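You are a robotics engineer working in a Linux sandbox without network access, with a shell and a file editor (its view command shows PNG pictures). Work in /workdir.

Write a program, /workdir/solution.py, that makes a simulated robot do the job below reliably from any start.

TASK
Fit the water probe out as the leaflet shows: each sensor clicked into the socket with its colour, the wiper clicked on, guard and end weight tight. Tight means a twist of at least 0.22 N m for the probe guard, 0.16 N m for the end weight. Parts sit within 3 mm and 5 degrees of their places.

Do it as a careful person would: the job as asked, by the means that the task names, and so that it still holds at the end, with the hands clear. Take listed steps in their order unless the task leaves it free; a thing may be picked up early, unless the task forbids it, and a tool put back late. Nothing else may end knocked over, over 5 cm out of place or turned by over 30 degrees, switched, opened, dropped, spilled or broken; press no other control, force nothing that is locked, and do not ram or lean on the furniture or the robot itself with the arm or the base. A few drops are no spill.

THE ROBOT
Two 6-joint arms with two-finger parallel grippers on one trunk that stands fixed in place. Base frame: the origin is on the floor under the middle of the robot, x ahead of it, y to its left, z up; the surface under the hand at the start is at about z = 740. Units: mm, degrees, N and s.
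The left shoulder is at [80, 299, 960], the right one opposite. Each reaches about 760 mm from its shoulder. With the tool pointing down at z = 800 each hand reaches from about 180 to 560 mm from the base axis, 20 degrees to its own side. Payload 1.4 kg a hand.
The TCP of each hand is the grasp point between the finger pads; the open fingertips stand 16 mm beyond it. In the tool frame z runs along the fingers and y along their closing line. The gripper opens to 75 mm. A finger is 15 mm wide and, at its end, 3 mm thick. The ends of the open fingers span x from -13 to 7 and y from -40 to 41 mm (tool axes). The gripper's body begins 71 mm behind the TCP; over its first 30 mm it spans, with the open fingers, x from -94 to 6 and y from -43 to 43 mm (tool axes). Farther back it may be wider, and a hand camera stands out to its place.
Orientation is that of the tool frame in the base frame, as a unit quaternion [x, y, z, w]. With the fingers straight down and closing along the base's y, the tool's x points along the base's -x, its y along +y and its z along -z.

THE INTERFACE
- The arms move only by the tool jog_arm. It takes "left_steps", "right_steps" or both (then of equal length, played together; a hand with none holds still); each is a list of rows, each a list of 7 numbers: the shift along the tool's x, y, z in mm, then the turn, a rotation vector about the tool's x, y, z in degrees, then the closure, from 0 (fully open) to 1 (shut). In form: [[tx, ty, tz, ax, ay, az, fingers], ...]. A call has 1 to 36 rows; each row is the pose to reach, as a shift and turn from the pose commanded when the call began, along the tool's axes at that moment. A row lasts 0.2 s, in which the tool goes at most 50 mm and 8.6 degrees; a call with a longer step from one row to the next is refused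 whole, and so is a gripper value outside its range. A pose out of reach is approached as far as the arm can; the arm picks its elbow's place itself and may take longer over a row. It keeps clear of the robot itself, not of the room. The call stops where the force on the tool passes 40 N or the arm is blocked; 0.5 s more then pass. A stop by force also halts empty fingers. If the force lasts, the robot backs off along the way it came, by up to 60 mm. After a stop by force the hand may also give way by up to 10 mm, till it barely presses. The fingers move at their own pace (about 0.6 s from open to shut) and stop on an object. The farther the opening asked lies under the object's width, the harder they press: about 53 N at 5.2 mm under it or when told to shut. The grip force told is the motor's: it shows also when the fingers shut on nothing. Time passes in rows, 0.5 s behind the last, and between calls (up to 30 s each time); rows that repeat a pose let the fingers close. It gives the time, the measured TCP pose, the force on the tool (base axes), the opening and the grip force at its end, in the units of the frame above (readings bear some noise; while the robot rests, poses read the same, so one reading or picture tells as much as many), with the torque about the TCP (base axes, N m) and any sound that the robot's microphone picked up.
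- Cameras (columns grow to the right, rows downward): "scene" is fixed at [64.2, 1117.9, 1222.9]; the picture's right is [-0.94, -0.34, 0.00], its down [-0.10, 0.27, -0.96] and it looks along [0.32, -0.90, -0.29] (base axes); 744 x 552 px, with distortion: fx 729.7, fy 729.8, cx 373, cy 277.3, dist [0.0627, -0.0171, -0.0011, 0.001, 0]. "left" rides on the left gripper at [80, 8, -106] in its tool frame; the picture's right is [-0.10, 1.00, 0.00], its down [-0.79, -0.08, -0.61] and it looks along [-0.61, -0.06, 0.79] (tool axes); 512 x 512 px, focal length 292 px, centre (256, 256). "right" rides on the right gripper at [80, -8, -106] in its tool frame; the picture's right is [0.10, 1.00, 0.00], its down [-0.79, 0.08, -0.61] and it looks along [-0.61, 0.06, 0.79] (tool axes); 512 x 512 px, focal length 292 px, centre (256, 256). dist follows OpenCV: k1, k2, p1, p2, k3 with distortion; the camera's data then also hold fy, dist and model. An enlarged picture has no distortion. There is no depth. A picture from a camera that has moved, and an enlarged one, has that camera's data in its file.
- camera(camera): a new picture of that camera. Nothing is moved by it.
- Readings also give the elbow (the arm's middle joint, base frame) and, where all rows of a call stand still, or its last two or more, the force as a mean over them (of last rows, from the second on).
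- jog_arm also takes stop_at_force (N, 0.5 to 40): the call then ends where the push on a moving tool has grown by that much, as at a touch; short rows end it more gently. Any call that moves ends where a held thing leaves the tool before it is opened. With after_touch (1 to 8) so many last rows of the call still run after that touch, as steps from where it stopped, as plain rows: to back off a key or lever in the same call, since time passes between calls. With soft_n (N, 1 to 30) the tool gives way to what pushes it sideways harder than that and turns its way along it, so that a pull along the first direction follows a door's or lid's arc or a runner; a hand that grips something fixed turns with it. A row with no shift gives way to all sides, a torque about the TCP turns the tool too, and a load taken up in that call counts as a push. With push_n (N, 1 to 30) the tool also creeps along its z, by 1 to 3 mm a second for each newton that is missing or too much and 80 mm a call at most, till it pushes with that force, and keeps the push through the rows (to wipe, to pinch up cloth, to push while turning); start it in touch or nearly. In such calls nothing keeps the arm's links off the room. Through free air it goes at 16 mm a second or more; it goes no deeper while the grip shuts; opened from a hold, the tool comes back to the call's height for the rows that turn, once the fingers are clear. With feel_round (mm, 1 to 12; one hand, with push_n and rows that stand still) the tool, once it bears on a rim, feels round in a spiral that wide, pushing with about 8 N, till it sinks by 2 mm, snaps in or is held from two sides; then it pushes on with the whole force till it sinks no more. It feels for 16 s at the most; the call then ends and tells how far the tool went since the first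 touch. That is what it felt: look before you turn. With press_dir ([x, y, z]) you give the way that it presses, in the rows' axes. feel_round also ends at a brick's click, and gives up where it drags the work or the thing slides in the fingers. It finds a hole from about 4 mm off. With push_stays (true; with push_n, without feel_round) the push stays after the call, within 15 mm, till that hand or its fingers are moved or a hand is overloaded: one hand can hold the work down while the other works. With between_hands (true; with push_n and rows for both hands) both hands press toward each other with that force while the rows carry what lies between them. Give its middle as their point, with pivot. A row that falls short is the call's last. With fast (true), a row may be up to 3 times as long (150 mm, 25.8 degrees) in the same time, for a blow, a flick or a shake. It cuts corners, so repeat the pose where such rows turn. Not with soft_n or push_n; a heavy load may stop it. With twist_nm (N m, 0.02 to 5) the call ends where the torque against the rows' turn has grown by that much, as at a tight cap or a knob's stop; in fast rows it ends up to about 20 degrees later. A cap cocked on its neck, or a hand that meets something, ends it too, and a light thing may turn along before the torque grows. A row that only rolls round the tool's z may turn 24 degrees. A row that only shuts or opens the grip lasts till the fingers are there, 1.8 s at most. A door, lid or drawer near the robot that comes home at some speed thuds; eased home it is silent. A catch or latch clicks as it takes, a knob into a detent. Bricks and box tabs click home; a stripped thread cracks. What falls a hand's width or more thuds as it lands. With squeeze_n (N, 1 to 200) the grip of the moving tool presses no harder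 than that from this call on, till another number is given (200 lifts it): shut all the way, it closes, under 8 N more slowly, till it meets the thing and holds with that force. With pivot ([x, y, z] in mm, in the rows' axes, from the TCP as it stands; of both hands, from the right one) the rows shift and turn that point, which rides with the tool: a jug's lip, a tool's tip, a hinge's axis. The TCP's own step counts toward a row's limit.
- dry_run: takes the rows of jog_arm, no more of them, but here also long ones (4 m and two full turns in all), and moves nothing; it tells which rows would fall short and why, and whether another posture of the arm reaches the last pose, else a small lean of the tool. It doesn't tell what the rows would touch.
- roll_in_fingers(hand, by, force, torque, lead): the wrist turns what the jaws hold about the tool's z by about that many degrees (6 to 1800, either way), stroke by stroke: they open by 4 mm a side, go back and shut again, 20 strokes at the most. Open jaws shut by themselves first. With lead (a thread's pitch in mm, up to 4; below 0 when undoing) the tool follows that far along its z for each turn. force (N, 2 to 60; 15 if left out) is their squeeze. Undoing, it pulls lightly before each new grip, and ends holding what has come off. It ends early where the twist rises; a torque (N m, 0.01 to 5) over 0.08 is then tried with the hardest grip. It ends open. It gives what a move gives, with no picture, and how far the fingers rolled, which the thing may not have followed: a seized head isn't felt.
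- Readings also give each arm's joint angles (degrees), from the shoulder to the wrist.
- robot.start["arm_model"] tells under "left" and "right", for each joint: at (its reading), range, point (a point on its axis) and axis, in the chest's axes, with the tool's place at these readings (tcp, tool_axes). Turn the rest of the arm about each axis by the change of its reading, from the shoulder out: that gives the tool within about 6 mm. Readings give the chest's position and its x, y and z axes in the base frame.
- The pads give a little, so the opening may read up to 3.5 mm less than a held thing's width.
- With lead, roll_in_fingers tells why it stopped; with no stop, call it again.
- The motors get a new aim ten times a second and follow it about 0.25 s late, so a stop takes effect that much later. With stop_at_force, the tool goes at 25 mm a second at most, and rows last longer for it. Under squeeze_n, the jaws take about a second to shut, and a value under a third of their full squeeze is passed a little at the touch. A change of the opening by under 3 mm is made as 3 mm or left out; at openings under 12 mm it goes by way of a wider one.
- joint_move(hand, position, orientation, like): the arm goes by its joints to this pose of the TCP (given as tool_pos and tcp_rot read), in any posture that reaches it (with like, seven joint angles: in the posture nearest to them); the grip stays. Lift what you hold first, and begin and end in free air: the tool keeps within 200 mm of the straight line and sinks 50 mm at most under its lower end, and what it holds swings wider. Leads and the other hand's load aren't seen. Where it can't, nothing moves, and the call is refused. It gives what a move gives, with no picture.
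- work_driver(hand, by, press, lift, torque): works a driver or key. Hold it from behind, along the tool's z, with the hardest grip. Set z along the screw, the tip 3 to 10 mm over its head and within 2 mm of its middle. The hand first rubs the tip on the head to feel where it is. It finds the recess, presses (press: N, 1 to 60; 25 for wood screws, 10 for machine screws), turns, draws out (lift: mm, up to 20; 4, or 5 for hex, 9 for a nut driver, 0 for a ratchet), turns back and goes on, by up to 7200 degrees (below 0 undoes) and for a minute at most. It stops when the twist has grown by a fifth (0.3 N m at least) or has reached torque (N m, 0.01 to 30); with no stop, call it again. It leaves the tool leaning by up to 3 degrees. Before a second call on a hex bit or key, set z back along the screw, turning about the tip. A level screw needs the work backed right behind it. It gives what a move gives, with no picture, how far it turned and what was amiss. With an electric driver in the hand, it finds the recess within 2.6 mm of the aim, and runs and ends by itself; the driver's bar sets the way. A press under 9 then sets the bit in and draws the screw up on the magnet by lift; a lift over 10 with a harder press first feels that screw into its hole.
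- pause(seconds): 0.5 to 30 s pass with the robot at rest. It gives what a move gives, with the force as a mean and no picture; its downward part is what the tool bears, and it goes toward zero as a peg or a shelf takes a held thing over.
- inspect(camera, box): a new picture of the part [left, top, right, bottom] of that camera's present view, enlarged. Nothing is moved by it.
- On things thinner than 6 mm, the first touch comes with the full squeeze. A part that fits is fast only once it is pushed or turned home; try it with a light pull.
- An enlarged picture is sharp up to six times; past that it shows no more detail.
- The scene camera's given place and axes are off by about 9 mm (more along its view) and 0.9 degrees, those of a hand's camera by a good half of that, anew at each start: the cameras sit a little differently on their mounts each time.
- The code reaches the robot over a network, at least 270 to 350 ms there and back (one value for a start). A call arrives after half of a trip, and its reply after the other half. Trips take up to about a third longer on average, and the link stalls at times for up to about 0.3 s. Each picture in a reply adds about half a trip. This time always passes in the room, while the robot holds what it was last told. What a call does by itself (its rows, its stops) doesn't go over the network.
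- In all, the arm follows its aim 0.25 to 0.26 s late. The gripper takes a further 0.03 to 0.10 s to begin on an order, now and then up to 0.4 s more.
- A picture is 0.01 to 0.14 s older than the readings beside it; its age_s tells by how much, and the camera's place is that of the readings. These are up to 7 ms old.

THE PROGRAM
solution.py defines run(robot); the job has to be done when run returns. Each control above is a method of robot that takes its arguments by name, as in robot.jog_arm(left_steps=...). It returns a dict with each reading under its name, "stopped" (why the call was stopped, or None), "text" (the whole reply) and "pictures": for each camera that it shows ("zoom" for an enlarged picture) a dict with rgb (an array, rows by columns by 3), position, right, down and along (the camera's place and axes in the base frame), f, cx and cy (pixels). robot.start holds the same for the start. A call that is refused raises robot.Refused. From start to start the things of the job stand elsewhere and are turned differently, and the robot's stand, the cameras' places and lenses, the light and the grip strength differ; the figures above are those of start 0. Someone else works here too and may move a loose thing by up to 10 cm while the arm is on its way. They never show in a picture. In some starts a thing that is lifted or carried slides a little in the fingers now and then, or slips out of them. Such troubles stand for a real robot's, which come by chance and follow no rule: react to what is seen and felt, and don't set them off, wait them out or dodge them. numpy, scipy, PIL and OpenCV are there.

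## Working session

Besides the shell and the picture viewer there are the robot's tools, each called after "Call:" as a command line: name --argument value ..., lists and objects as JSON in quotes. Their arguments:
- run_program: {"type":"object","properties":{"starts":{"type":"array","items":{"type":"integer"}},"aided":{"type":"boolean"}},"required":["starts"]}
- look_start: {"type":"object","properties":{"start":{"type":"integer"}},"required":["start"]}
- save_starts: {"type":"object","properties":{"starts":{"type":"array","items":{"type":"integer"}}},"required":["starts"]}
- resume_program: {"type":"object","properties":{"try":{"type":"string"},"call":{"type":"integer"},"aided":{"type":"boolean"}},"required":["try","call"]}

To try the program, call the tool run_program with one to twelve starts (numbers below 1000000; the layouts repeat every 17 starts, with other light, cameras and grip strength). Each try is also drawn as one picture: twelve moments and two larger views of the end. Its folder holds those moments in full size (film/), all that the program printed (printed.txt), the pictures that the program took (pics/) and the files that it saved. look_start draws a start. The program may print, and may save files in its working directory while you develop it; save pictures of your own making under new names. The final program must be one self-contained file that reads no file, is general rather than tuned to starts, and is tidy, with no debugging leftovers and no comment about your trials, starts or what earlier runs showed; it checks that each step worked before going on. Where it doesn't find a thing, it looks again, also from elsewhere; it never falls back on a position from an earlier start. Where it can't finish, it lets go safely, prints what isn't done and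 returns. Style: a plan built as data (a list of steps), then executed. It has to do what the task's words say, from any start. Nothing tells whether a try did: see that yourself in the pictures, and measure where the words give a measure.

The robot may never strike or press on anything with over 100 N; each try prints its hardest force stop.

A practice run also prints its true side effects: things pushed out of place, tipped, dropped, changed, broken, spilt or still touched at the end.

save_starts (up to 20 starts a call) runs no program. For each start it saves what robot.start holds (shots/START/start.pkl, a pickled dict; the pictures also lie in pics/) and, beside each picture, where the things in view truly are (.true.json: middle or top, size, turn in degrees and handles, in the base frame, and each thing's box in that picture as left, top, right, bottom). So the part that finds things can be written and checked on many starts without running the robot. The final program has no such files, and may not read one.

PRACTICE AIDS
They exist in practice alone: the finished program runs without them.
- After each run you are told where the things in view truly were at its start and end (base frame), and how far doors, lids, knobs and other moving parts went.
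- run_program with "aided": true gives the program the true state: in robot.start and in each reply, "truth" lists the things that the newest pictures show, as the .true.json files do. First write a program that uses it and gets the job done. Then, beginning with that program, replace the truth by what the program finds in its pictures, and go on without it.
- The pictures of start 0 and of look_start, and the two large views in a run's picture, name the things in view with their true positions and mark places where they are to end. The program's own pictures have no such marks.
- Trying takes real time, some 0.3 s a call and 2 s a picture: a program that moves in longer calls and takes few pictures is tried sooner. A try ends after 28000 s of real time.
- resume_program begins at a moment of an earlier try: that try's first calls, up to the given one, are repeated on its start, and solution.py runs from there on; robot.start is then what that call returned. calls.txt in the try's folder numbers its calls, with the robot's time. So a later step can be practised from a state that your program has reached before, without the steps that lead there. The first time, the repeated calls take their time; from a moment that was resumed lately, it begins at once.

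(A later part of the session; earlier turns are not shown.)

```bash
cd /workdir && cat src/a_geom.py src/b_shapes.py src/c_parts.py
```

```text
import copy

import cv2
import numpy as np
from scipy.linalg import block_diag
from scipy.optimize import least_squares
from scipy.spatial import ConvexHull
from scipy.spatial.transform import Rotation

# ------------------------------------------------------------------ geometry
# A pose is a 4 x 4 matrix; lengths are in mm and angles in degrees.

EX, EY, UP = np.eye(3)


def vec(*values):
    return np.array(values, float)


def norm(v):
    return float(np.linalg.norm(v))


def unit(v):
    return np.asarray(v, float) / max(norm(v), 1e-9)


def heading(azimuth):
    return vec(np.cos(np.radians(azimuth)), np.sin(np.radians(azimuth)), 0)


def azimuth_of(v):
    return float(np.degrees(np.arctan2(v[1], v[0])))


def wrap(angle):
    return (angle + 180) % 360 - 180


def angle_between(a, b):
    return float(np.degrees(np.arccos(np.clip(unit(a) @ unit(b), -1, 1))))


def rotation(rotvec):
    return cv2.Rodrigues(np.radians(np.asarray(rotvec, float)))[0]


def rotvec_of(matrix):
    return Rotation.from_matrix(matrix[:3, :3]).as_rotvec(degrees=True)


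def swing(a, b):
    """The smallest turn that takes direction a to direction b, as a rotation vector."""
    axis = np.cross(a, b)
    if norm(axis) < 1e-6:
        axis = np.cross(a, EX if abs(unit(a)[0]) < 0.9 else EY)
    return unit(axis) * angle_between(a, b)


def pose(position=(0, 0, 0), axes=np.eye(3)):
    result = np.eye(4)
    result[:3, :3], result[:3, 3] = axes, position
    return result


def inv(p):
    return pose(-p[:3, :3].T @ p[:3, 3], p[:3, :3].T)


def apply(p, points):
    return np.asarray(points, float) @ p[:3, :3].T + p[:3, 3]


def shifted(p, shift):
    return pose(shift) @ p


def turned(p, rotvec, about):
    r = rotation(rotvec)
    return pose(about - r @ about, r) @ p


def along(p, z):
    """The point at height z on the z axis of a pose."""
    return p[:3, 3] + z * p[:3, 2]


def between(a, b, share):
    turn = rotation(share * rotvec_of(b @ inv(a)))
    return pose(a[:3, 3] + share * (b[:3, 3] - a[:3, 3]), turn @ a[:3, :3])


def upright(position, azimuth=0):
    return pose(position, rotation(UP * azimuth))


def pointing(position, axis):
    return pose(position, rotation(swing(UP, axis)))


def pitched(position, azimuth, pitch):
    """A tool pose with a level closing line, the fingers raised from straight down toward the azimuth."""
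    z = heading(azimuth) * np.sin(np.radians(pitch)) - UP * np.cos(np.radians(pitch))
    y = heading(azimuth + 90)
    return pose(position, np.column_stack([np.cross(y, z), y, z]))


# ------------------------------------------------------------------ shapes
# A shape holds the edges that a camera can see of a thing and the solids that hide or block.
# An edge's cue is the colour that its inner side has more of; without a cue any contrast counts.

NO_CUE = np.zeros(3)


class Tube:
    """A cylinder along z, hollow if it has a bore."""

    def __init__(self, radius, low, high, at=(0, 0), bore=0):
        self.radius, self.low, self.high, self.at, self.bore = radius, low, high, vec(*at), bore

    def _span(self, start, step, radius):
        p, d = start[:2] - self.at, step[:, :2]
        a = np.maximum((d * d).sum(1), 1e-9)
        b = d @ p / a
        half = np.sqrt(np.maximum(b * b - (p @ p - radius ** 2) / a, 0))
        return -b - half, -b + half

    def hides(self, eye, points, margin):
        step = points - eye
        dz = np.where(abs(step[:, 2]) < 1e-6, 1e-6, step[:, 2])
        ends = np.sort([(self.low - margin - eye[2]) / dz, (self.high + margin - eye[2]) / dz], axis=0)
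        enter, leave = self._span(eye, step, self.radius + margin)
        enter, leave = np.maximum(np.maximum(enter, ends[0]), 0), np.minimum(np.minimum(leave, ends[1]), 1)
        if not self.bore:
            return enter < leave
        bore_in, bore_out = self._span(eye, step, self.bore - margin)
        return (enter < leave) & ((enter < bore_in) | (leave > bore_out))

    def distance(self, points):
        r = np.linalg.norm(points[:, :2] - self.at, axis=1) - self.radius
        z = np.maximum(self.low - points[:, 2], points[:, 2] - self.high)
        return np.hypot(np.maximum(r, 0), np.maximum(z, 0)) + np.minimum(np.maximum(r, z), 0)


class Hull:
    """The convex hull of some corners."""

    def __init__(self, corners):
        self.corners = np.array(corners, float)
        self.planes = np.unique(ConvexHull(self.corners).equations.round(6), axis=0)

    def hides(self, eye, points, margin):
        height = self.planes[:, :3] @ eye + self.planes[:, 3] - margin
        rate = (points - eye) @ self.planes[:, :3].T
        rate = np.where(abs(rate) < 1e-9, 1e-9, rate)
        cross = -height / rate
        return np.where(rate < 0, cross, 0).max(1).clip(0) < np.where(rate > 0, cross, 1).min(1).clip(None, 1)

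    def distance(self, points):
        return (points @ self.planes[:, :3].T + self.planes[:, 3]).max(1)


def box(xs, ys, zs):
    return Hull([(x, y, z) for x in xs for y in ys for z in zs])


class Shape:
    def __init__(self, spacing=1.5):
        self.spacing, self.solids, self.flanks, self.fixed = spacing, [], [], []

    def _shares(self, length, fewest):
        count = max(fewest, int(length / self.spacing))
        return (np.arange(count) + 0.5) / count

    def solid(self, solid):
        self.solids.append(solid)
        return self

    def flank(self, radius, low, high, cue=NO_CUE, at=(0, 0)):
        """The two outlines of a cylinder."""
        self.flanks.append((radius, low + (high - low) * self._shares(high - low, 3), vec(*at), cue))
        return self

    def circle(self, radius, z, cue=NO_CUE, inner=(-1, 0), at=(0, 0), facing=0):
        """inner: the (radial, axial) way to the cue's side; facing: 1 for the near half only, -1 for the far."""
        angle = 2 * np.pi * self._shares(2 * np.pi * radius, 20)
        out = np.column_stack([np.cos(angle), np.sin(angle), 0 * angle])
        self.fixed.append(np.column_stack([vec(*at, z) + radius * out, np.cross(UP, out),
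                                           inner[0] * out + inner[1] * UP, 0 * out + cue, facing * out]))
        return self

    def line(self, a, b, cue=NO_CUE, inner=UP):
        a, b = vec(*a), vec(*b)
        share = self._shares(norm(b - a) / 2, 3)[:, None]
        self.fixed.append(np.hstack([a + share * (b - a), 0 * share + np.r_[unit(b - a), inner, cue, 0, 0, 0]]))
        return self

    def rectangle(self, xs, ys, z):
        corners = [(xs[0], ys[0], z), (xs[1], ys[0], z), (xs[1], ys[1], z), (xs[0], ys[1], z)]
        for a, b in zip(corners, corners[1:] + corners[:1]):
            self.line(a, b)
        return self

    def block(self, xs, ys, zs):
        for x in xs:
            for y in ys:
                self.line((x, y, zs[0]), (x, y, zs[1]))
        return self.rectangle(xs, ys, zs[0]).rectangle(xs, ys, zs[1]).solid(box(xs, ys, zs))

    def hides(self, eye, points, margin):
        hidden = np.zeros(len(points), bool)
        for solid in self.solids:
            hidden |= solid.hides(eye, points, margin)
        return hidden

    def distance(self, points):
        return np.min([solid.distance(points) for solid in self.solids], axis=0)

    def edges(self, eye):
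        """Rows of point, tangent, way to the inner side and cue, and which of them the eye sees."""
        rows = list(self.fixed)
        for radius, heights, at, cue in self.flanks:
            offset = vec(*(eye[:2] - at), 0)
            spread = np.degrees(np.arccos(min(radius / max(norm(offset), 1e-6), 1)))
            for side in (-spread, spread):
                out = heading(azimuth_of(offset) + side)
                row = np.tile(np.r_[vec(*at, 0) + radius * out, UP, -out, cue, 0, 0, 0], (len(heights), 1))
                row[:, 2] = heights
                rows.append(row)
        rows = np.vstack(rows)
        facing = ((eye - rows[:, :3]) * rows[:, 12:]).sum(1) >= 0
        return rows[:, :12], facing & ~self.hides(eye, rows[:, :3], -0.05)


# ------------------------------------------------------------------ the kit
# Every part has its origin at the foot of its axis, with z up as it is fitted.

TABLE = 740.0
CUES = {"red": unit((2, -1, -1)), "blue": unit((-1, -0.15, 1.15)), "yellow": unit((1, 0.7, -1.7)),
        "green": unit((-1.2, 1.6, -0.4)), "orange": unit((1, 0, -1))}
DARK, LIGHT = unit((-1, -1, -1)), unit((1, 1, 1))
COLOURS = ("blue", "red", "green", "yellow")
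PROBE_HEIGHT = 110.0
SOCKETS = [16.6 * heading(45 + 90 * k)[:2] for k in range(4)]
HOLDER_SLOTS = (-94, -58, -22, 14, 50, 90)


def probe_shape(colours=COLOURS):
    """The probe in its clamp; the origin is the middle of the face with the sockets."""
    shape = Shape()
    for colour, at in zip(colours, SOCKETS):
        shape.circle(7.77, 0, CUES[colour], (-1, 0), at).circle(4.8, 0, CUES[colour], (1, 0), at)
    shape.flank(24.5, -23, -12, DARK).circle(24.55, -0.15, DARK, facing=-1).solid(Tube(24.5, -25, -0.3))
    shape.circle(24.5, -25.05, CUES["blue"], (1, -1), facing=1)
    shape.flank(29, -63, -27, CUES["blue"]).circle(29, -64.4, CUES["blue"], (-1, 1), facing=1)
    shape.flank(37.1, -100, -66).circle(37.1, -100.7, facing=1)
    shape.solid(Tube(29, -64.4, -25)).solid(Tube(37.1, -100.7, -64.4)).solid(box((-25, 12), (-58, -30), (-95, -64)))
    return shape.rectangle((-69.3, 69.3), (-49.7, 49.7), -100.7).solid(box((-69.3, 69.3), (-49.7, 49.7), (-110, -100.7)))


def holder_shape():
    return Shape().block((-115, 115), (-28, 28), (0, 25.7))


def plug_shape():
    """The brass plug at the foot of a sensor or of the wiper shaft."""
    shape = Shape(1.0).flank(3.7, 2.3, 12, CUES["yellow"]).circle(2.4, 0, CUES["yellow"], (-1, 1), facing=1)
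    return shape.circle(5.9, 13, inner=(-1, 1), facing=1).solid(Tube(3.7, 2, 13))


def sensor_shape(colour):
    shape, cue = plug_shape(), CUES[colour]
    shape.flank(5.9, 35, 68, cue).circle(5.9, 33.8, cue, (-1, 1), facing=1).flank(5.9, 14, 33)
    if colour in ("green", "yellow"):
        shape.circle(5.9, 69.2, cue, (0, -1), facing=1).flank(5.9, 70, 75).solid(Tube(5.9, 69, 78))
    else:
        shape.circle(5.9, 68.9, cue, (-1, -1), facing=-1).solid(Tube(4.2, 69, 78))
    return shape.solid(Tube(5.9, 13, 69))


def shaft_shape():
    shape = plug_shape().flank(5.95, 14, 92).circle(5.95, 93.5, facing=-1).flank(3, 95, 100)
    return shape.solid(Tube(5.95, 13, 93.5)).solid(Tube(3, 93.5, 102))


def brush_shape():
    shape = Shape(1.0).flank(7.05, 15, 27, LIGHT).circle(7.05, 14.7, LIGHT, (-1, 1), facing=1)
    shape.circle(6.55, 27.4, LIGHT, (-1, -1), facing=-1).solid(Tube(7.05, 14.7, 27.4))
    return shape.solid(box((0, 21), (-4, 4), (18, 26))).solid(box((12, 21), (-2.5, 2.5), (0, 18)))


def ring_shape():
    shape, cue = Shape(), CUES["orange"]
    shape.flank(30, 1, 10, cue).circle(30, 0, cue, (-1, 1), facing=1).circle(30, 11, cue, (-1, -1), facing=-1)
    shape.circle(25.3, 1, cue, (1, 1), facing=-1).circle(25.3, 9.9, cue, (1, -1), facing=1)
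    return shape.solid(Tube(30, 0, 11, bore=26.5))


def guard_shape():
    shape = Shape()
    for low, high, bore in ((0, 26, 25), (100, 132, 21)):
        shape.flank(28.9, low + 1, high - 1, DARK).solid(Tube(28.9, low, high, bore=bore))
        shape.circle(28.9, low, DARK, (-1, 1)).circle(28.9, high, DARK, (-1, -1))
    return shape


def weight_shape():
    shape = Shape().flank(27.5, 9.5, 17.5).circle(27.5, 8.6, inner=(-1, 1)).circle(27.5, 18.3, facing=-1)
    shape.circle(25.4, 21).circle(19.9, 1.5)
    return shape.solid(Tube(27.5, 8.6, 18.3)).solid(Tube(25.4, 18.3, 21)).solid(Tube(19.9, 1.5, 8.6))


def finger_shape(gap):
    """The gripper in the tool frame."""
    shape = Shape(0.6)
    for side in (-1, 1):
        def at(*points):
            return [(x, side * (gap / 2 + y), z) for x, y, z in points]
        shape.line(*at((5.8, 3.22, 13), (5.8, 6.31, -4)), DARK, -side * EY)
        shape.line(*at((6, 6.79, -10), (5.8, 17.79, -36)), DARK, -side * EY)
        shape.line(*at((-7.8, -0.3, 12), (-46, 2.05, -30)), DARK, side * EY)
        shape.line(*at((4.9, 0.6, 15.75), (6.5, 2, 14.06)), DARK, -UP)
        tip = [(x, y, 16) for x in (6, -7) for y in (0, 2.8)]
        knee = [(x, y, -9) for x in (6, -27) for y in (0.5, 6.8)]
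        root = [(x, y, -62) for x in (6, -75) for y in (2, 28)]
        shape.solid(Hull(at(*tip, *knee))).solid(Hull(at(*knee, *root)))
    return shape.solid(box((-94, 6), (-45, 45), (-101, -62)))
```

```bash
cd /workdir && cat src/d_vision.py src/e_arm.py
```

```text
# ------------------------------------------------------------------ fitting shapes to pictures

class Body:
    """A shape at a pose. slack gives how far a fit may shift (mm) and turn (degrees) it, as a
    6 x 6 covariance in base axes; a body without slack stays where it is."""

    def __init__(self, shape, at, slack=None):
        self.shape, self.pose, self.slack = shape, at.copy(), slack


def slack(shift, turn, axes=np.eye(3)):
    both = np.kron(np.eye(2), axes)
    return both @ np.diag(np.r_[np.ones(3) * shift, np.ones(3) * turn] ** 2) @ both.T


class View:
    """A picture without distortion, with the camera's pose and the bodies that may hide things in it."""

    def __init__(self, picture):
        self.f, self.centre = picture["f"], vec(picture["cx"], picture["cy"]) - 0.5
        rgb = np.ascontiguousarray(picture["rgb"], np.uint8)
        if picture.get("dist") is not None:
            ideal = np.array([[self.f, 0, self.centre[0]], [0, self.f, self.centre[1]], [0, 0, 1]])
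            real = ideal.copy()
            real[1, 1] = picture.get("fy", self.f)
            rgb = cv2.undistort(rgb, real, vec(*picture["dist"]), None, ideal)
        axes = np.column_stack([picture["right"], picture["down"], picture["along"]])
        self.pose = pose(picture["position"], Rotation.from_matrix(axes).as_matrix())
        self.rgb, self.size = rgb, vec(rgb.shape[1], rgb.shape[0])
        self.tone = np.sqrt(rgb.astype(np.float32) + 4) * 12
        self.blockers, self.slack, self._blurred = [], None, {}

    @property
    def eye(self):
        return self.pose[:3, 3]

    def blurred(self, sigma):
        sigma = max(round(sigma * 2) / 2, 0.8)
        if sigma not in self._blurred:
            self._blurred[sigma] = cv2.GaussianBlur(self.tone, (0, 0), sigma)
        return self._blurred[sigma]

    def depth(self, points):
        return (np.asarray(points) - self.eye) @ self.pose[:3, 2]

    def project(self, points):
        local = apply(inv(self.pose), points)
        return self.centre + self.f * local[..., :2] / np.maximum(local[..., 2:], 1)

    def contains(self, pixels, border=3):
        return ((pixels > border) & (pixels < self.size - 1 - border)).all(-1)

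    def ray(self, pixel):
        return unit(self.pose[:3, :3] @ np.r_[(pixel - self.centre) / self.f, 1])

    def on_level(self, pixel, z):
        ray = self.ray(pixel)
        return self.eye + ray * (z - self.eye[2]) / min(ray[2], -1e-3)

    def hidden(self, points, bodies=()):
        hidden = np.zeros(len(points), bool)
        for body in [*self.blockers, *bodies]:
            back = inv(body.pose)
            hidden |= body.shape.hides(apply(back, self.eye), apply(back, points), 0.6)
        return hidden

    def outline(self, body, others=()):
        """The body's visible edge points: place, pixel, the picture's direction to the inner side, and cue."""
        rows, seen = body.shape.edges(apply(inv(body.pose), self.eye))
        rows = rows[seen]
        points, axes = apply(body.pose, rows[:, :3]), body.pose[:3, :3]
        pixels = self.project(points)
        tangent = self.project(points + 0.1 * rows[:, 3:6] @ axes.T) - pixels
        inner = self.project(points + 0.1 * rows[:, 6:9] @ axes.T) - pixels
        length = np.maximum(np.linalg.norm(tangent, axis=1, keepdims=True), 1e-9)
        normal = tangent[:, ::-1] * [1, -1] / length
        normal *= np.where((normal * inner).sum(1, keepdims=True) < 0, -1, 1)
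        depth = self.depth(points)
        keep = self.contains(pixels) & (depth > 20) & (length[:, 0] * depth > 0.015 * self.f)
        keep &= ~self.hidden(points, [other for other in others if other is not body])
        return points[keep], pixels[keep], normal[keep], rows[keep, 9:]

    def contrast(self, pixels, normal, cues, reach):
        """How strong an edge there is at each offset along each normal."""
        step = max(0.5, reach / 12)
        offsets = np.arange(-np.ceil(reach / step) - 2, np.ceil(reach / step) + 3) * step
        sigma = max(step, 0.8)
        grid = pixels[:, None] + offsets[None, :, None] * normal[:, None]
        profile = 0
        for aside in (-2 * sigma, 0, 2 * sigma):
            at = (grid + aside * normal[:, None, ::-1] * [1, -1]).astype(np.float32)
            profile = profile + cv2.remap(self.blurred(sigma), at[..., 0], at[..., 1], cv2.INTER_LINEAR,
                                          borderMode=cv2.BORDER_REPLICATE) / 3
        slope = (profile[:, 2:] - profile[:, :-2]) * (1.25 * np.hypot(sigma, 0.8) / step)
        strength = np.where(cues.any(1)[:, None], np.einsum("nkc,nc->nk", slope, cues).clip(0),
                            np.linalg.norm(slope, axis=2))
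        return offsets[1:-1], strength

    def match(self, pixels, normal, cues, reach):
        """The offset of the likeliest edge along each normal, and how far it can be trusted."""
        offsets, strength = self.contrast(pixels, normal, cues, reach)
        before, here, after = strength[:, :-2], strength[:, 1:-1], strength[:, 2:]
        trust = np.where((here > before) & (here >= after), here ** 2 / (here ** 2 + 14 ** 2), 0)
        best = (trust * np.exp(-0.7 * (offsets[1:-1] / reach) ** 2)).argmax(1)
        pick = np.arange(len(best)), best
        bend = np.minimum(before[pick] - 2 * here[pick] + after[pick], -1e-6)
        fine = np.clip(0.5 * (before[pick] - after[pick]) / bend, -0.5, 0.5)
        return offsets[1:-1][best] + fine * (offsets[1] - offsets[0]), trust[pick]

    def agreement(self, body, others=(), within=0.5):
        """The share of the body's outline that the picture shows, and the number of points tried."""
        points, pixels, normal, cues = self.outline(body, others)
        if len(points) < 8:
            return 0.0, len(points)
        reach = max(1.2, within * self.f / np.median(self.depth(points)))
        offset, trust = self.match(pixels, normal, cues, 1.5 * reach)
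        return float(np.mean((abs(offset) < reach) & (trust > 0.2))), len(points)


def nudged(at, change):
    return shifted(turned(at, change[3:], at[:3, 3]), change[:3])


def fit(views, bodies, reaches=(3, 2, 1.2, 0.7, 0.5, 0.4)):
    """Moves the bodies and views that have slack till the outlines lie on the pictures' edges.
    Each round looks for edges within the next reach (mm). Returns their covariances."""
    free = [thing for thing in [*bodies, *views] if thing.slack is not None]
    slot = {id(thing): slice(6 * k, 6 * k + 6) for k, thing in enumerate(free)}
    prior = block_diag(*[np.linalg.inv(thing.slack) for thing in free])
    moved, normal_matrix = np.zeros(len(prior)), prior
    for reach in reaches:
        rows, offsets, trusts, scales = [], [], [], []
        for view in views:
            for body in bodies:
                points, pixels, normal, cues = view.outline(body, bodies)
                if len(points) < 4:
                    continue
                depth = view.depth(points)
                span = max(2.0, reach * view.f / np.median(depth))
                offset, trust = view.match(pixels, normal, cues, span)
                slant = -(normal * (pixels - view.centre)).sum(1) / view.f
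                pull = np.column_stack([normal, slant]) @ view.pose[:3, :3].T * (view.f / depth)[:, None]
                row = np.zeros((len(points), len(prior)))
                for thing, sign in ((body, 1), (view, -1)):
                    if id(thing) in slot:
                        lever = np.radians(np.cross(points - thing.pose[:3, 3], pull))
                        row[:, slot[id(thing)]] = sign * np.hstack([pull, lever])
                rows.append(row), offsets.append(offset), trusts.append(trust), scales.append(0 * trust + span)
        if not rows:
            break
        rows, offsets, trusts, scales = (np.concatenate(part) for part in (rows, offsets, trusts, scales))
        change = np.zeros(len(prior))
        for width in (1.0, 0.6, 0.35, 0.25, 0.2):
            weight = trusts / (1 + ((offsets - rows @ change) / (width * scales)) ** 2) ** 2 / (0.4 * scales) ** 2
            normal_matrix = prior + rows.T @ (rows * weight[:, None])
            change = np.linalg.solve(normal_matrix, rows.T @ (weight * offsets) - prior @ moved)
        moved += change
        for thing in free:
            thing.pose = nudged(thing.pose, change[slot[id(thing)]])
    spread = np.linalg.inv(normal_matrix)
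    return [spread[slot[id(thing)], slot[id(thing)]] for thing in free]


def slide(view, body, radius, others=()):
    """The sideways shift of the body, within radius (mm), at which its outline suits the picture best."""
    points, pixels, normal, cues = view.outline(body, others)
    if len(points) < 8:
        return np.zeros(3)
    depth = np.median(view.depth(points))
    span = radius * view.f / depth
    step = max(1.0, span / 28)
    shifts = np.mgrid[-28:29, -28:29].reshape(2, -1).T * span / 28
    some = slice(None, None, 1 + len(points) // 160)
    scores = edge_score(view, pixels[None, some] + shifts[:, None], normal[None, some], cues[some], step)
    best = shifts[(scores * np.exp(-0.15 * (shifts ** 2).sum(1) / span ** 2)).argmax()]
    return view.pose[:3, :2] @ best * depth / view.f


def edge_score(view, pixels, normal, cues, sigma):
    """For each trial (first axis), the mean edge strength under its points (second axis), from 0 to 1."""
    sigma = max(sigma, 1.0)
    sides = []
    for aside in (normal, -normal, normal[..., ::-1] * [1, -1], normal[..., ::-1] * [-1, 1]):
        at = (pixels + 1.5 * sigma * aside).astype(np.float32)
        sides.append(cv2.remap(view.blurred(sigma), at[..., 0], at[..., 1], cv2.INTER_LINEAR,
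                               borderMode=cv2.BORDER_REPLICATE))
    across, lengthwise = sides[0] - sides[1], sides[2] - sides[3]
    strength = np.where(cues.any(-1), (across * cues).sum(-1), np.linalg.norm(across, axis=-1))
    strength = (strength - np.linalg.norm(lengthwise, axis=-1)).clip(0)
    return (strength / (strength + 12) * view.contains(pixels)).mean(1)


def settle(view, body, radius, others=(), depths=(0,)):
    """Finds the body within radius (mm) of its pose, trying each of the depths. Returns the agreement."""
    fixed = [Body(other.shape, other.pose) for other in others]
    ray = unit(body.pose[:3, 3] - view.eye)
    trials = []
    for depth in depths:
        trial = Body(body.shape, shifted(body.pose, depth * ray), body.slack)
        trial.pose = shifted(trial.pose, slide(view, trial, radius, fixed))
        seen = copy.copy(view)
        seen.blockers = view.blockers + fixed
        fit([seen], [trial], [r for r in (4, 3, 2.2, 1.5, 1, 0.7, 0.5, 0.4) if r < max(1.6, radius / 3)])
        trials.append((view.agreement(trial, fixed)[0], trial.pose))
    score, body.pose = max(trials, key=lambda trial: trial[0])
    return score


# ------------------------------------------------------------------ arms

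UPPER_ARM, FOREARM, WRIST_LINK = 264.0, 252.2, 74.0
WRIST_IN_TOOL = vec(-44, 0, -166)
CAMERA_IN_TOOL = vec(80, 0, -105)


def arm_base(side):
    return vec(60, 300 * side, 960)


def arm_posture(side, tool):
    """How many degrees the joints keep from their limits at this tool pose (below 0: out of reach),
    and the places of elbow, wrist pitch joint and wrist."""
    wrist = apply(tool, WRIST_IN_TOOL)
    azimuth = azimuth_of(wrist - arm_base(side))
    out, across = heading(azimuth), heading(azimuth + 90)
    fingers = tool[:3, 2]
    yaw = np.degrees(np.arcsin(np.clip(fingers @ across, -1, 1)))
    link = unit(fingers - (fingers @ across) * across)
    level_x = np.cross(across, link)
    roll = np.degrees(np.arctan2(np.cross(level_x, tool[:3, 0]) @ fingers, level_x @ tool[:3, 0]))
    shoulder, joint = arm_base(side) + 20 * out, wrist - WRIST_LINK * link
    span, rise = (joint - shoulder) @ out, (joint - shoulder)[2]
    cosine = (span ** 2 + rise ** 2 - UPPER_ARM ** 2 - FOREARM ** 2) / (2 * UPPER_ARM * FOREARM)
    bend = np.arccos(np.clip(cosine, -1, 1))
    lean = np.arctan2(span, rise) - np.arctan2(FOREARM * np.sin(bend), UPPER_ARM + FOREARM * np.cos(bend))
    elbow = shoulder + UPPER_ARM * (out * np.sin(lean) + UP * np.cos(lean))
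    bend, lean = np.degrees([bend, lean])
    pitch = wrap(np.degrees(np.arctan2(link @ out, link[2])) - lean - bend - 13.76)
    spare = min(bend - 12, 150 - bend, 88 - abs(pitch), 88 - abs(yaw), 118 - abs(roll), lean + 45,
                120 - abs(azimuth), 1000 * (1 - cosine) - 12)
    return spare, (elbow, joint, wrist)


class Hand:
    """One arm with its gripper and camera. skew is the turn from the tool as the motors read it to
    the true fingers; mount corrects the camera's place on the fingers; aim is the commanded pose."""

    def __init__(self, link, name):
        self.link, self.name, self.side = link, name, 1 if name == "left" else -1
        self.closure, self.mount, self.skew = 0.0, np.eye(4), np.eye(4)
        self.aim, self.sightings = self.tool, []

    def read(self, key):
        return self.link.reading[f"{self.name}_{key}"]

    @property
    def tool(self):
        return pose(self.read("tool_pos"), Rotation.from_quat(self.read("tcp_rot")).as_matrix()) @ self.skew

    @property
    def gap(self):
        return self.read("finger_gap")

    @property
    def force(self):
        return vec(*self.read("wrist_force"))

    def rows(self, goals, stride, turn):
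        path, here = [], self.aim
        for goal in goals:
            count = max(1, int(np.ceil(max(norm(goal[:3, 3] - here[:3, 3]) / stride,
                                           norm(rotvec_of(goal @ inv(here))) / turn))))
            path += [between(here, goal, (k + 1) / count) for k in range(count)]
            here = goal
        return path

    def send(self, path, **options):
        """One call through these poses. Returns why it stopped, or None."""
        steps = [self.skew @ inv(self.aim) @ goal @ inv(self.skew) for goal in path]
        rows = [[float(x) for x in (*step[:3, 3], *rotvec_of(step), self.closure)] for step in steps]
        reply = self.link.call("jog_arm", **{f"{self.name}_steps": rows}, **options)
        self.aim = path[-1]
        return reply["stopped"]

    def move(self, *goals, stride=30, turn=7, rest=0, **options):
        path = self.rows(goals, stride, turn)
        path += path[-1:] * rest
        for first in range(0, len(path), 36):
            stopped = self.send(path[first:first + 36], **options)
            if stopped:
                self.aim = self.tool
                return stopped
        return None

    def set_gap(self, gap, **options):
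        self.closure = float(np.clip(1 - gap / 75, 0, 1))
        return self.move(self.aim, rest=1, **options)

    def view(self, around=None, border=8):
        """A picture from this hand, enlarged to the given points if any."""
        if around is None:
            view = View(self.link.call("camera", camera=self.name)["pictures"][self.name])
        else:
            view = self.link.zoom(self.name, self.lens(), around, border)
        view.pose = self.lens().pose
        view.blockers = [Body(finger_shape(self.gap), self.tool)]
        return view

    def lens(self):
        """The start picture's camera, put where the camera is now."""
        view = copy.copy(self.link.first_views[self.name])
        view.pose = self.tool @ self.mount @ self.link.first_mounts[self.name]
        return view

    def measure_mount(self):
        """Corrects the camera's place by where it sees the fingers. Returns the agreement."""
        view = self.view(apply(self.tool, [(0, y, z) for y in (-48, 48) for z in (-35, 25)]))
        view.blockers = []
        fingers = Body(finger_shape(self.gap), self.tool, slack(8, 0.3))
        score = settle(view, fingers, 16, depths=(-18, -12, -6, 0, 6, 12, 18))
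        if score > 0.6:
            self.mount = inv(fingers.pose) @ self.tool @ self.mount
        return score

    def learn_skew(self, seen):
        """Takes one more sighting of the fixed, upright probe and finds the skew that reconciles them all."""
        self.sightings.append((self.tool @ inv(self.skew), inv(self.tool) @ seen))

        def misfit(x):
            skew, probe = pose(axes=rotation(x[:3])), nudged(seen, x[3:])
            poses = [read @ skew @ relative for read, relative in self.sightings]
            errors = [np.r_[p[:3, 3] - probe[:3, 3], 4 * rotvec_of(p @ inv(probe))] / 1.2 for p in poses]
            return np.r_[np.ravel(errors), x[:3] / 2.5, swing(probe[:3, 2], UP) / 0.8]

        skew = pose(axes=rotation(least_squares(misfit, np.r_[rotvec_of(self.skew), np.zeros(6)]).x[:3]))
        self.aim, self.skew = self.aim @ inv(self.skew) @ skew, skew
        return self.tool @ self.sightings[-1][1]


class Link:
    """The robot's interface, with its latest readings."""

    def __init__(self, robot):
        self.robot, self.reading = robot, robot.start
        self.first_views = {name: View(picture) for name, picture in robot.start["pictures"].items()}
        self.hands = [Hand(self, name) for name in ("left", "right")]
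        self.first_mounts = {hand.name: inv(hand.tool) @ self.first_views[hand.name].pose for hand in self.hands}

    def call(self, control, **arguments):
        reply = getattr(self.robot, control)(**arguments)
        if "left_tool_pos" in reply:
            self.reading = reply
        return reply

    def zoom(self, camera, lens, around, border):
        pixels = lens.project(around).reshape(-1, 2)
        low, high = (np.clip(end, 0, lens.size) for end in (pixels.min(0) - border, pixels.max(0) + border))
        half = lens.size / 2 * np.clip(((high - low) / lens.size).max(), 1 / 6, 1)
        middle = np.clip((low + high) / 2, half, lens.size - half)
        window = [int(round(x)) for x in (*(middle - half), *(middle + half))]
        return View(self.call("inspect", camera=camera, box=window)["pictures"]["zoom"])
```

```bash
cd /workdir && cat devhooks.py expc.py exp5.py dev.py calib.py mont.py
```

```text
# ---- development hooks (not part of the final program)
import pickle, os, sys, time as _time, traceback
np.set_printoptions(precision=2,suppress=True,linewidth=220)
_say=open('say.txt','a',buffering=1); LOG=[]; _N=[0]; _LAST={}
def say(*a): print(f'[{_N[0]}]',*a,file=_say)
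_call0=Link.call
def _call(self,control,**arguments):
    try: r=_call0(self,control,**arguments)
    except Exception as e:
        say('REFUSED',control,e); raise
    _N[0]+=1
    if 'truth' in r: _LAST['truth']={t['name']:t for t in r['truth']}
    if control in('jog_arm','pause','joint_move','roll_in_fingers'):
        h=[x for x in self.hands if x.name+'_steps' in arguments or arguments.get('hand')==x.name]
        extra=[l for l in r['text'].split('\n') if not l.startswith(('left_','right_','chest','t:','left joints','right joints'))]
        for x in h[:2] or self.hands[:1]:
            rows=arguments.get(x.name+'_steps'); e=''
            if rows:
                g=x.aim@inv(x.skew)@pose(rows[-1][:3],rotation(rows[-1][3:6]))@x.skew; e=f"n{len(rows)} err {x.tool[:3,3]-g[:3,3]} {rotvec_of(x.tool@inv(g))}"
            say(f"  {x.name[0]} t{r['t']} {x.tool[:3,3]} {e} F{r[x.name+'_wrist_force']} T{r[x.name+'_wrist_torque']} gap {x.gap}/{r[x.name+'_finger_force']}",{k:(np.round(v,2).tolist()) for k,v in arguments.items() if not k.endswith('_steps') and k!='hand'} or '',' | '.join(extra))
    return r
Link.call=_call
def dump(tag,view,bodies=(),g=0.7):
    im=(255*(view.rgb/255.)**g).astype(np.uint8)
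    cols=[(255,0,255),(0,255,255),(255,255,0),(255,128,0),(0,255,0),(255,255,255),(255,0,0)]
    for k,b in enumerate(bodies):
        for p in view.outline(b,bodies)[1]: cv2.circle(im,(int(p[0]*8+.5),int(p[1]*8+.5)),5,cols[k%7],-1,cv2.LINE_AA,3)
    cv2.putText(im,f'{_N[0]} {tag}',(4,16),0,0.5,(255,255,0),1)
    os.makedirs('dbg',exist_ok=True); cv2.imwrite(f'dbg/{_N[0]:04d}_{tag}.jpg',im[...,::-1],[1,88])
def keep(tag,view,**kw):
    LOG.append(dict(tag=tag,n=_N[0],rgb=view.rgb,pose=view.pose.copy(),f=view.f,centre=view.centre,**kw))
def save_log(): pickle.dump(LOG,open('log.pkl','wb'))
def corners(at,r,z0,z1): return apply(at,[(x,y,z) for x in(-r,r) for y in(-r,r) for z in(z0,z1)])
GUESS={-117:[512,10],-108:[511,12],-94:[490,-5],-129:[480,135],-111:[490,-85]}
def setup(robot,names=('left',)):
    L=Link(robot); T={t['name']:t for t in robot.start['truth']}
    P=vec(*GUESS[int(T['green oxygen sensor']['yaw'])],850)
    probe=Body(probe_shape(),upright(P,90),slack(15,4))
    for h in L.hands: h.move(pitched([280,300*h.side,1000],0,0))
    for h in L.hands:
        if h.name not in names: continue
        say('mount',h.measure_mount(),h.mount[:3,3],rotvec_of(h.mount))
        az0=azimuth_of(P-arm_base(h.side))
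        for daz,pitch,back,z in [(0,25,100,940),(-35,55,30,930),(35,55,30,930)]:
            h.move(pitched(P-back*heading(az0+daz)+UP*(z-850),az0+daz,pitch))
            v=h.view(corners(probe.pose,30,0,-70)); s=settle(v,probe,25); probe.pose=h.learn_skew(probe.pose)
            say('probe',s,probe.pose[:3,3],probe.pose[:3,2],'skew',rotvec_of(h.skew))
        if h.name!=names[-1]: h.move(pitched([280,300*h.side,1000],0,0))
    return L,T,probe
def grasp_at(part,height,az,pitch,bite=8):
    g=pitched(along(part,height),az,pitch); g=turned(g,swing(UP,part[:3,2]),g[:3,3]); return g@pose([0,0,-bite])
def servo(h,goal): return h.move(goal@inv(h.tool)@h.aim)
def pick_rod(h,shape,at,height,pitch,tag,gap=26,bite=8):
    part=Body(shape,at,slack(8,1.5)); az=azimuth_of(at[:3,3]-arm_base(h.side))
    h.closure=1-gap/75
    h.move(shifted(grasp_at(part.pose,height,az,pitch,bite),UP*90-30*heading(az)))
    for off,r in ((UP*25-25*heading(az),15),(UP*0,3)):
        servo(h,shifted(grasp_at(part.pose,height,az,pitch,bite),off))
        v=h.view(corners(part.pose,12,15,height+20)); s=settle(v,part,r,[Body(holder_shape(),shifted(part.pose,-4*UP))] if height>40 else []); dump(tag,v,[part]); keep(tag,v,part=part.pose.copy())
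        say('rod',s,part.pose[:3,3],part.pose[:3,2],'in tool',apply(inv(h.tool),along(part.pose,height)))
        part.slack=slack(2,1)
    h.set_gap(0)
    return part
def align(h,probe,part,at,hover,length,tag,n=4,others=[]):
    held=inv(h.tool)@part.pose
    for k in range(n):
        goal=shifted(turned(pose(apply(probe.pose,[*at,hover]),part.pose[:3,:3]),swing(part.pose[:3,2],probe.pose[:3,2]),apply(probe.pose,[*at,hover])),0*UP)
        servo(h,goal@inv(held)); part.pose=h.tool@held
        v=h.view(np.vstack([corners(probe.pose,26,0,-20),corners(part.pose,8,0,length)]),2); others=[Body(o.shape,probe.pose@o.rel) for o in FITTED]
        probe.slack=slack(3,1); part.slack=slack(1,1.5)
        s1=settle(v,probe,4,[part]+others); s2=settle(v,part,2,[probe]+others); dump(tag,v,[probe,part]); keep(tag,v,probe=probe.pose.copy(),part=part.pose.copy(),tool=h.tool)
        held=inv(h.tool)@part.pose; rel=inv(probe.pose)@part.pose; e=rel[:3,3]-[*at,0]
        say('align',round(s1,2),round(s2,2),'off',e,'tilt',swing(UP,rel[:3,2]),'held',held[:3,3],held[:3,2]*57.3)
        if norm(e[:2])<0.4 and angle_between(UP,rel[:3,2])<0.8: break
    return held
def report(h,probe,part,held,at,length,tag,others=[]):
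    part.pose=h.tool@held
    v=h.view(np.vstack([corners(probe.pose,26,0,-20),corners(part.pose,8,0,length)]),2); others=[Body(o.shape,probe.pose@o.rel) for o in FITTED]
    probe.slack=slack(3,1); part.slack=slack(3,2)
    s1=settle(v,probe,5,[part]+others); s2=settle(v,part,5,[probe]+others); dump(tag,v,[probe,part]); keep(tag,v,probe=probe.pose.copy(),part=part.pose.copy(),tool=h.tool)
    held=inv(h.tool)@part.pose; rel=inv(probe.pose)@part.pose; e=rel[:3,3]-[*at,0]
    say('report',round(s1,2),round(s2,2),'off',e,'tilt',swing(UP,rel[:3,2]),'held',held[:3,3],held[:3,2]*57.3,'probe',probe.pose[:3,3],probe.pose[:3,2]*57.3)
    return held

FITTED=[]
def run(robot):
    L,T,probe=setup(robot); h=L.hands[0]
    for name,k in (('green oxygen sensor',2),('red conductivity sensor',1),('yellow turbidity sensor',3),('blue acidity sensor',0),('wiper shaft',None)):
        t=T[name]; H=66 if k is not None else 87
        part=pick_rod(h,sensor_shape(name.split()[0]) if k is not None else shaft_shape(),upright([*t['centre'][:2],742]),H,48,'pick')
        held=inv(h.tool)@part.pose
        h.move(shifted(h.aim,UP*50),stride=10); h.move(shifted(h.aim,UP*130)); part.pose=h.tool@held
        v=h.view(corners(part.pose,8,0,78)); say(settle(v,part,3)); dump('held',v,[part]); keep('held',v,part=part.pose.copy()); held=inv(h.tool)@part.pose
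        at=SOCKETS[k] if k is not None else vec(0,0); az=-12
        h.move(grasp_at(upright(apply(probe.pose,[*at,80])),H,az,48)); part.pose=h.tool@held
        held=align(h,probe,part,at,5 if k is not None else 72,70,'align')
        if k is None:
            for hv in (45,25,5): held=align(h,probe,part,at,hv,70,'align',2)
        h.move(shifted(h.aim,-UP*17),stride=3)
        held=report(h,probe,part,held,at,70,'down')
        for i in range(8):
            st=h.move(shifted(h.aim,-UP*4),stride=1)
            if st or 'click' in L.reading['text']: break
        held=report(h,probe,part,held,at,70,'down')
        h.move(h.tool); h.set_gap(17); h.move(h.aim@pose([-14,0,-22]),stride=8); h.move(shifted(h.aim,UP*40))
        part.rel=pose([*at,-13]); FITTED.append(part)
    t=T['wiper brush']; hub=vec(*t['centre'][:2],766)-7*heading(t['yaw'])
    part=pick_rod(h,brush_shape(),upright(hub,t['yaw']),22,40,'pick',gap=60,bite=10)
    save_log()
import sys,json,pickle,glob,os
import numpy as np, cv2
from PIL import Image
np.set_printoptions(precision=2,suppress=True,linewidth=200)
def load_src(upto='z'):
    g={}
    for f in sorted(glob.glob('/workdir/src/*.py')):
        if os.path.basename(f)[0]<=upto: exec(compile(open(f).read(),f,'exec'),g)
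    return {k:v for k,v in g.items() if not k.startswith('__')}
def load_start(s): return pickle.load(open(f'/workdir/shots/{s}/start.pkl','rb'))
def truth(s):
    th={}
    for c in ('scene','left','right'):
        for t in json.load(open(f'/workdir/shots/{s}/pics/000_{c}.true.json'))['things']: th[t['name']]=t
    return th
def load_pic(path):
    d=json.load(open(path[:-4]+'.json')); d['rgb']=np.array(Image.open(path).convert('RGB')); return d
def tile(ims,out,cols=3,sz=None):
    if sz: ims=[cv2.resize(i,None,fx=sz/max(i.shape[:2]),fy=sz/max(i.shape[:2]),interpolation=cv2.INTER_AREA) for i in ims]
    h=max(i.shape[0] for i in ims);w=max(i.shape[1] for i in ims);rows=(len(ims)+cols-1)//cols
    M=np.zeros((h*rows,w*cols,3),np.uint8)
    for k,i in enumerate(ims): M[(k//cols)*h:(k//cols)*h+i.shape[0],(k%cols)*w:(k%cols)*w+i.shape[1]]=i
    Image.fromarray(M).save(out)
def bright(rgb,g=0.7): return (255*(rgb/255.)**g).astype(np.uint8)
def draw(view,bodies,scale=1,g=0.7,col=None):
    im=bright(view.rgb,g).copy()
    if scale!=1: im=cv2.resize(im,None,fx=scale,fy=scale,interpolation=cv2.INTER_CUBIC)
    cols=[(255,0,255),(0,255,255),(255,255,0),(255,128,0),(0,255,0),(255,255,255),(255,0,0)]
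    for k,b in enumerate(bodies):
        _,px,n,_=view.outline(b,bodies)
        for p in (px+0.5)*scale-0.5: cv2.circle(im,(int(p[0]*8+.5),int(p[1]*8+.5)),6,cols[k%7],-1,cv2.LINE_AA,3)
    return im
def as_view(V,e):
    P=e['pose']; return V(dict(rgb=e['rgb'],f=e['f'],cx=e['centre'][0]+.5,cy=e['centre'][1]+.5,position=P[:3,3],right=P[:3,0],down=P[:3,1],along=P[:3,2]))
def lastrun(): return sorted(glob.glob('/workdir/runs/*'))[-1]
from dev import *
globals().update(load_src('d'))
from scipy.optimize import least_squares
def calibrate(make,par,free,items,reaches=(1,0.7,0.5,0.4,0.4),sig=None):
    """items: list of (view, pose); the sampling is frozen to that of the first shape."""
    par=dict(par); poses=[p.copy() for v,p in items]
    for reach in reaches:
        counts=[]; orig=Shape._shares
        def rec(self,l,f):
            r=orig(self,l,f); counts.append(r); return r
        Shape._shares=rec; sh=make(par); Shape._shares=orig
        def build(p):
            it=iter(counts); Shape._shares=lambda s,l,f: next(it); r=make(p); Shape._shares=orig; return r
        J=[];r=[];W=[]
        shs=[build({**par,k:par[k]+0.01}) for k in free]
        for i,(v,_) in enumerate(items):
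            b=Body(sh,poses[i]); eye=apply(inv(b.pose),v.eye)
            pts,px,n,c=v.outline(b)
            rows,_=sh.edges(eye); allp=apply(b.pose,rows[:,:3])
            idx=np.array([np.argmin(((allp-p)**2).sum(1)) for p in pts])
            span=max(2,reach*v.f/np.median(v.depth(pts)))
            off,tr=v.match(px,n,c,span)
            Ji=np.zeros((len(pts),len(free)+6*len(items)))
            for k,s2 in enumerate(shs): Ji[:,k]=((v.project(apply(b.pose,s2.edges(eye)[0][idx,:3]))-px)*n).sum(1)/0.01
            for k in range(6):
                d=np.zeros(6);d[k]=0.01
                Ji[:,len(free)+6*i+k]=((v.project(apply(nudged(b.pose,d),rows[idx,:3]))-px)*n).sum(1)/0.01
            J.append(Ji/span);r.append(off/span);W.append(tr)
        J=np.vstack(J);r=np.concatenate(r);W=np.concatenate(W);x=np.zeros(J.shape[1])
        for w in (1,.5,.3,.2,.2):
            ww=W/(1+((r-J@x)/w)**2)**2
            x=np.linalg.solve(J.T@(J*ww[:,None])+1e-2*np.eye(len(x)),J.T@(ww*r))
        for k,n in enumerate(free): par[n]+=x[k]
        for i in range(len(items)): poses[i]=nudged(poses[i],x[len(free)+6*i:len(free)+6*i+6])
    print({k:round(float(v),2) for k,v in par.items()})
    return par,poses
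CUE={k:unit(np.array(v,float)) for k,v in dict(red=(2,-1,-1),blue=(-1,-0.15,1.15),yellow=(1,0.7,-1.7),green=(-1.2,1.6,-0.4),orange=(1,0,-1),dark=(-1,-1,-1),light=(1,1,1)).items()}
import sys
from PIL import Image, ImageDraw
def mont(files,out,cols=3,sz=None):
    ims=[Image.open(f).convert('RGB') for f in files]
    if sz: ims=[i.resize((int(i.width*sz/max(i.size)),int(i.height*sz/max(i.size))),Image.LANCZOS) for i in ims]
    w=max(i.width for i in ims);h=max(i.height for i in ims)
    rows=(len(ims)+cols-1)//cols
    M=Image.new('RGB',(w*cols,h*rows))
    for k,i in enumerate(ims):
        M.paste(i,((k%cols)*w,(k//cols)*h))
        ImageDraw.Draw(M).text(((k%cols)*w+3,(k//cols)*h+3),'/'.join(files[k].split('/')[-3:]),fill=(255,255,0))
    M.save(out)
if __name__=='__main__':
    out=sys.argv[1];cols=int(sys.argv[2]);sz=int(sys.argv[3])
    mont(sys.argv[4:],out,cols,sz or None)
```

View /workdir/start0/pics/000_scene.png

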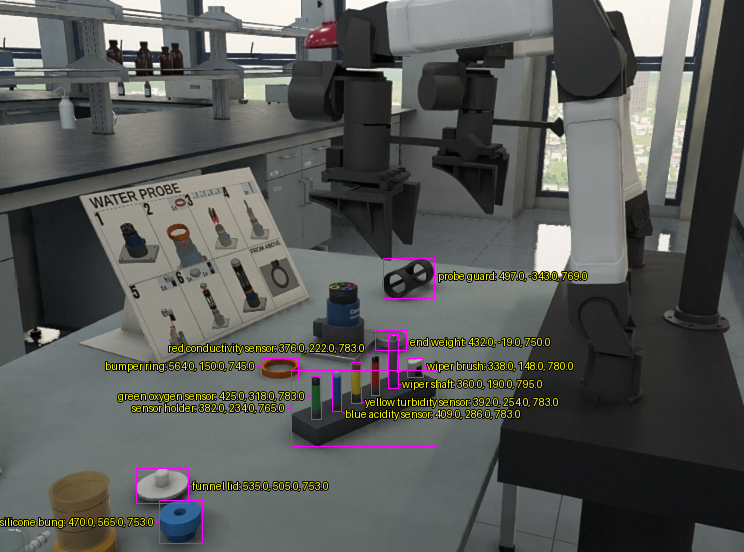

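```bash
cd /workdir && ls runs/007_start0 runs/007_start0/film runs/007_start0/dbg | head -100; cat shots/0/pics/*scene*.true.json | head -60; ls shots/0 shots/0/pics
```

```text
runs/007_start0:
calls.txt
dbg
film
film.png
log.pkl
pics
printed.txt
say.txt
solution.py

runs/007_start0/dbg:
0012_pick.jpg
0014_pick.jpg
0018_held.jpg
0021_align.jpg
0023_align.jpg
0025_align.jpg
0027_align.jpg
0029_down.jpg
0038_down.jpg
0045_pick.jpg
0047_pick.jpg
0051_held.jpg
0054_align.jpg
0056_align.jpg
0058_align.jpg
0060_align.jpg
0062_down.jpg
0071_down.jpg
0078_pick.jpg
0080_pick.jpg
0084_held.jpg
0087_align.jpg
0089_align.jpg
0091_align.jpg
0093_down.jpg
0102_down.jpg
0109_pick.jpg
0111_pick.jpg
0115_held.jpg
0118_align.jpg
0120_align.jpg
0122_align.jpg
0124_align.jpg
0126_down.jpg
0133_down.jpg
0140_pick.jpg
0142_pick.jpg
0146_held.jpg
0149_align.jpg
0151_align.jpg
0153_align.jpg
0155_align.jpg
0157_align.jpg
0159_align.jpg
0161_align.jpg
0163_align.jpg
0165_align.jpg
0167_align.jpg
0169_down.jpg
0178_down.jpg
0185_pick.jpg
0187_pick.jpg

runs/007_start0/film:
00_0s.png
01_19s.png
02_36s.png
03_53s.png
04_70s.png
05_86s.png
06_106s.png
07_126s.png
08_149s.png
09_180s.png
10_211s.png
11_247s.png
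{"time_s": 0.0, "things": [{"name": "bumper ring", "centre": [564.0, 150.0, 745.0], "size": [60.0, 60.0, 11.0], "yaw": 98.0, "tilt": 0, "foot_top_z": [740.0, 751.0], "box": [261, 358, 298, 379]}, {"name": "green oxygen sensor", "centre": [425.0, 318.0, 783.0], "size": [12.0, 12.0, 78.0], "yaw": -117.0, "tilt": 0, "foot_top_z": [744.0, 822.0], "box": [311, 376, 321, 419]}, {"name": "blue acidity sensor", "centre": [409.0, 286.0, 783.0], "size": [12.0, 12.0, 78.0], "yaw": -117.0, "tilt": 0, "foot_top_z": [744.0, 822.0], "box": [332, 370, 341, 411]}, {"name": "yellow turbidity sensor", "centre": [392.0, 254.0, 783.0], "size": [12.0, 12.0, 78.0], "yaw": -117.0, "tilt": 0, "foot_top_z": [744.0, 822.0], "box": [351, 362, 361, 403]}, {"name": "red conductivity sensor", "centre": [376.0, 222.0, 783.0], "size": [12.0, 12.0, 78.0], "yaw": -117.0, "tilt": 0, "foot_top_z": [744.0, 822.0], "box": [371, 355, 379, 395]}, {"name": "wiper shaft", "centre": [360.0, 190.0, 795.0], "size": [12.0, 12.0, 102.0], "yaw": -117.0, "tilt": 0, "foot_top_z": [744.0, 846.0], "box": [388, 334, 398, 388]}, {"name": "wiper brush", "centre": [338.0, 148.0, 780.0], "size": [28.0, 14.0, 28.0], "yaw": -117.0, "tilt": 1, "foot_top_z": [766.0, 794.0], "box": [407, 358, 423, 377]}, {"name": "probe guard", "centre": [497.0, -343.0, 769.0], "size": [58.0, 58.0, 132.0], "yaw": -101.0, "tilt": 90, "foot_top_z": [740.0, 798.0], "box": [383, 258, 434, 298]}, {"name": "end weight", "centre": [432.0, -19.0, 750.0], "size": [56.0, 56.0, 21.0], "yaw": 49.0, "tilt": 0, "foot_top_z": [740.0, 761.0], "box": [375, 330, 406, 350]}, {"name": "sensor holder", "centre": [382.0, 234.0, 765.0], "size": [230.0, 56.0, 50.0], "yaw": -117.0, "tilt": 0, "foot_top_z": [740.0, 790.0], "box": [291, 370, 437, 446]}, {"name": "funnel lid",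 "centre": [535.0, 505.0, 753.0], "size": [57.0, 57.0, 26.0], "yaw": -90.0, "tilt": 0, "foot_top_z": [740.0, 766.0], "box": [136, 468, 188, 503]}, {"name": "silicone bung", "centre": [470.0, 565.0, 753.0], "size": [42.0, 42.0, 27.0], "yaw": -90.0, "tilt": 0, "foot_top_z": [740.0, 767.0], "box": [159, 500, 202, 543]}]}shots/0:
pics
start.pkl

shots/0/pics:
000_left.json
000_left.png
000_left.true.json
000_right.json
000_right.png
000_right.true.json
000_scene.json
000_scene.png
000_scene.true.json
```

```bash
cd /workdir && ls runs/002_start0/pics runs/003_start0/pics runs/004_start7/pics tmp | grep -v json | head -120
```

```text
runs/002_start0/pics:
000_left.png
000_right.png
000_scene.png
001_zoom.png
002_zoom.png
003_zoom.png
004_zoom.png
005_zoom.png
006_zoom.png
007_zoom.png
008_zoom.png
009_zoom.png
010_zoom.png
011_zoom.png
012_zoom.png
014_zoom.png
015_zoom.png

runs/003_start0/pics:
000_left.png
000_right.png
000_scene.png
001_zoom.png
004_left.png
005_zoom.png
007_zoom.png
009_left.png
010_zoom.png
011_zoom.png
013_left.png
015_zoom.png
016_zoom.png
018_left.png
019_zoom.png
020_zoom.png

runs/004_start7/pics:
000_left.png
000_right.png
000_scene.png
001_zoom.png
002_zoom.png
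003_zoom.png
004_zoom.png
005_zoom.png
006_zoom.png
007_zoom.png
008_zoom.png
009_zoom.png
010_zoom.png
014_right.png
015_zoom.png
018_right.png
019_zoom.png
021_right.png
023_zoom.png
027_right.png
028_zoom.png
030_right.png
031_zoom.png
035_left.png
036_zoom.png
039_left.png
040_zoom.png
042_left.png
043_zoom.png
046_left.png
047_zoom.png
049_left.png
050_zoom.png

tmp:
a.png
b.png
e.py
pp.pkl
```

```bash
cd /workdir && python3 mont.py tmp/a.png 5 300 runs/002_start0/pics/0*_zoom.png runs/003_start0/pics/0*_zoom.png && python3 mont.py tmp/b.png 6 250 runs/004_start7/pics/0*_zoom.png
```

```text
(no output)
```

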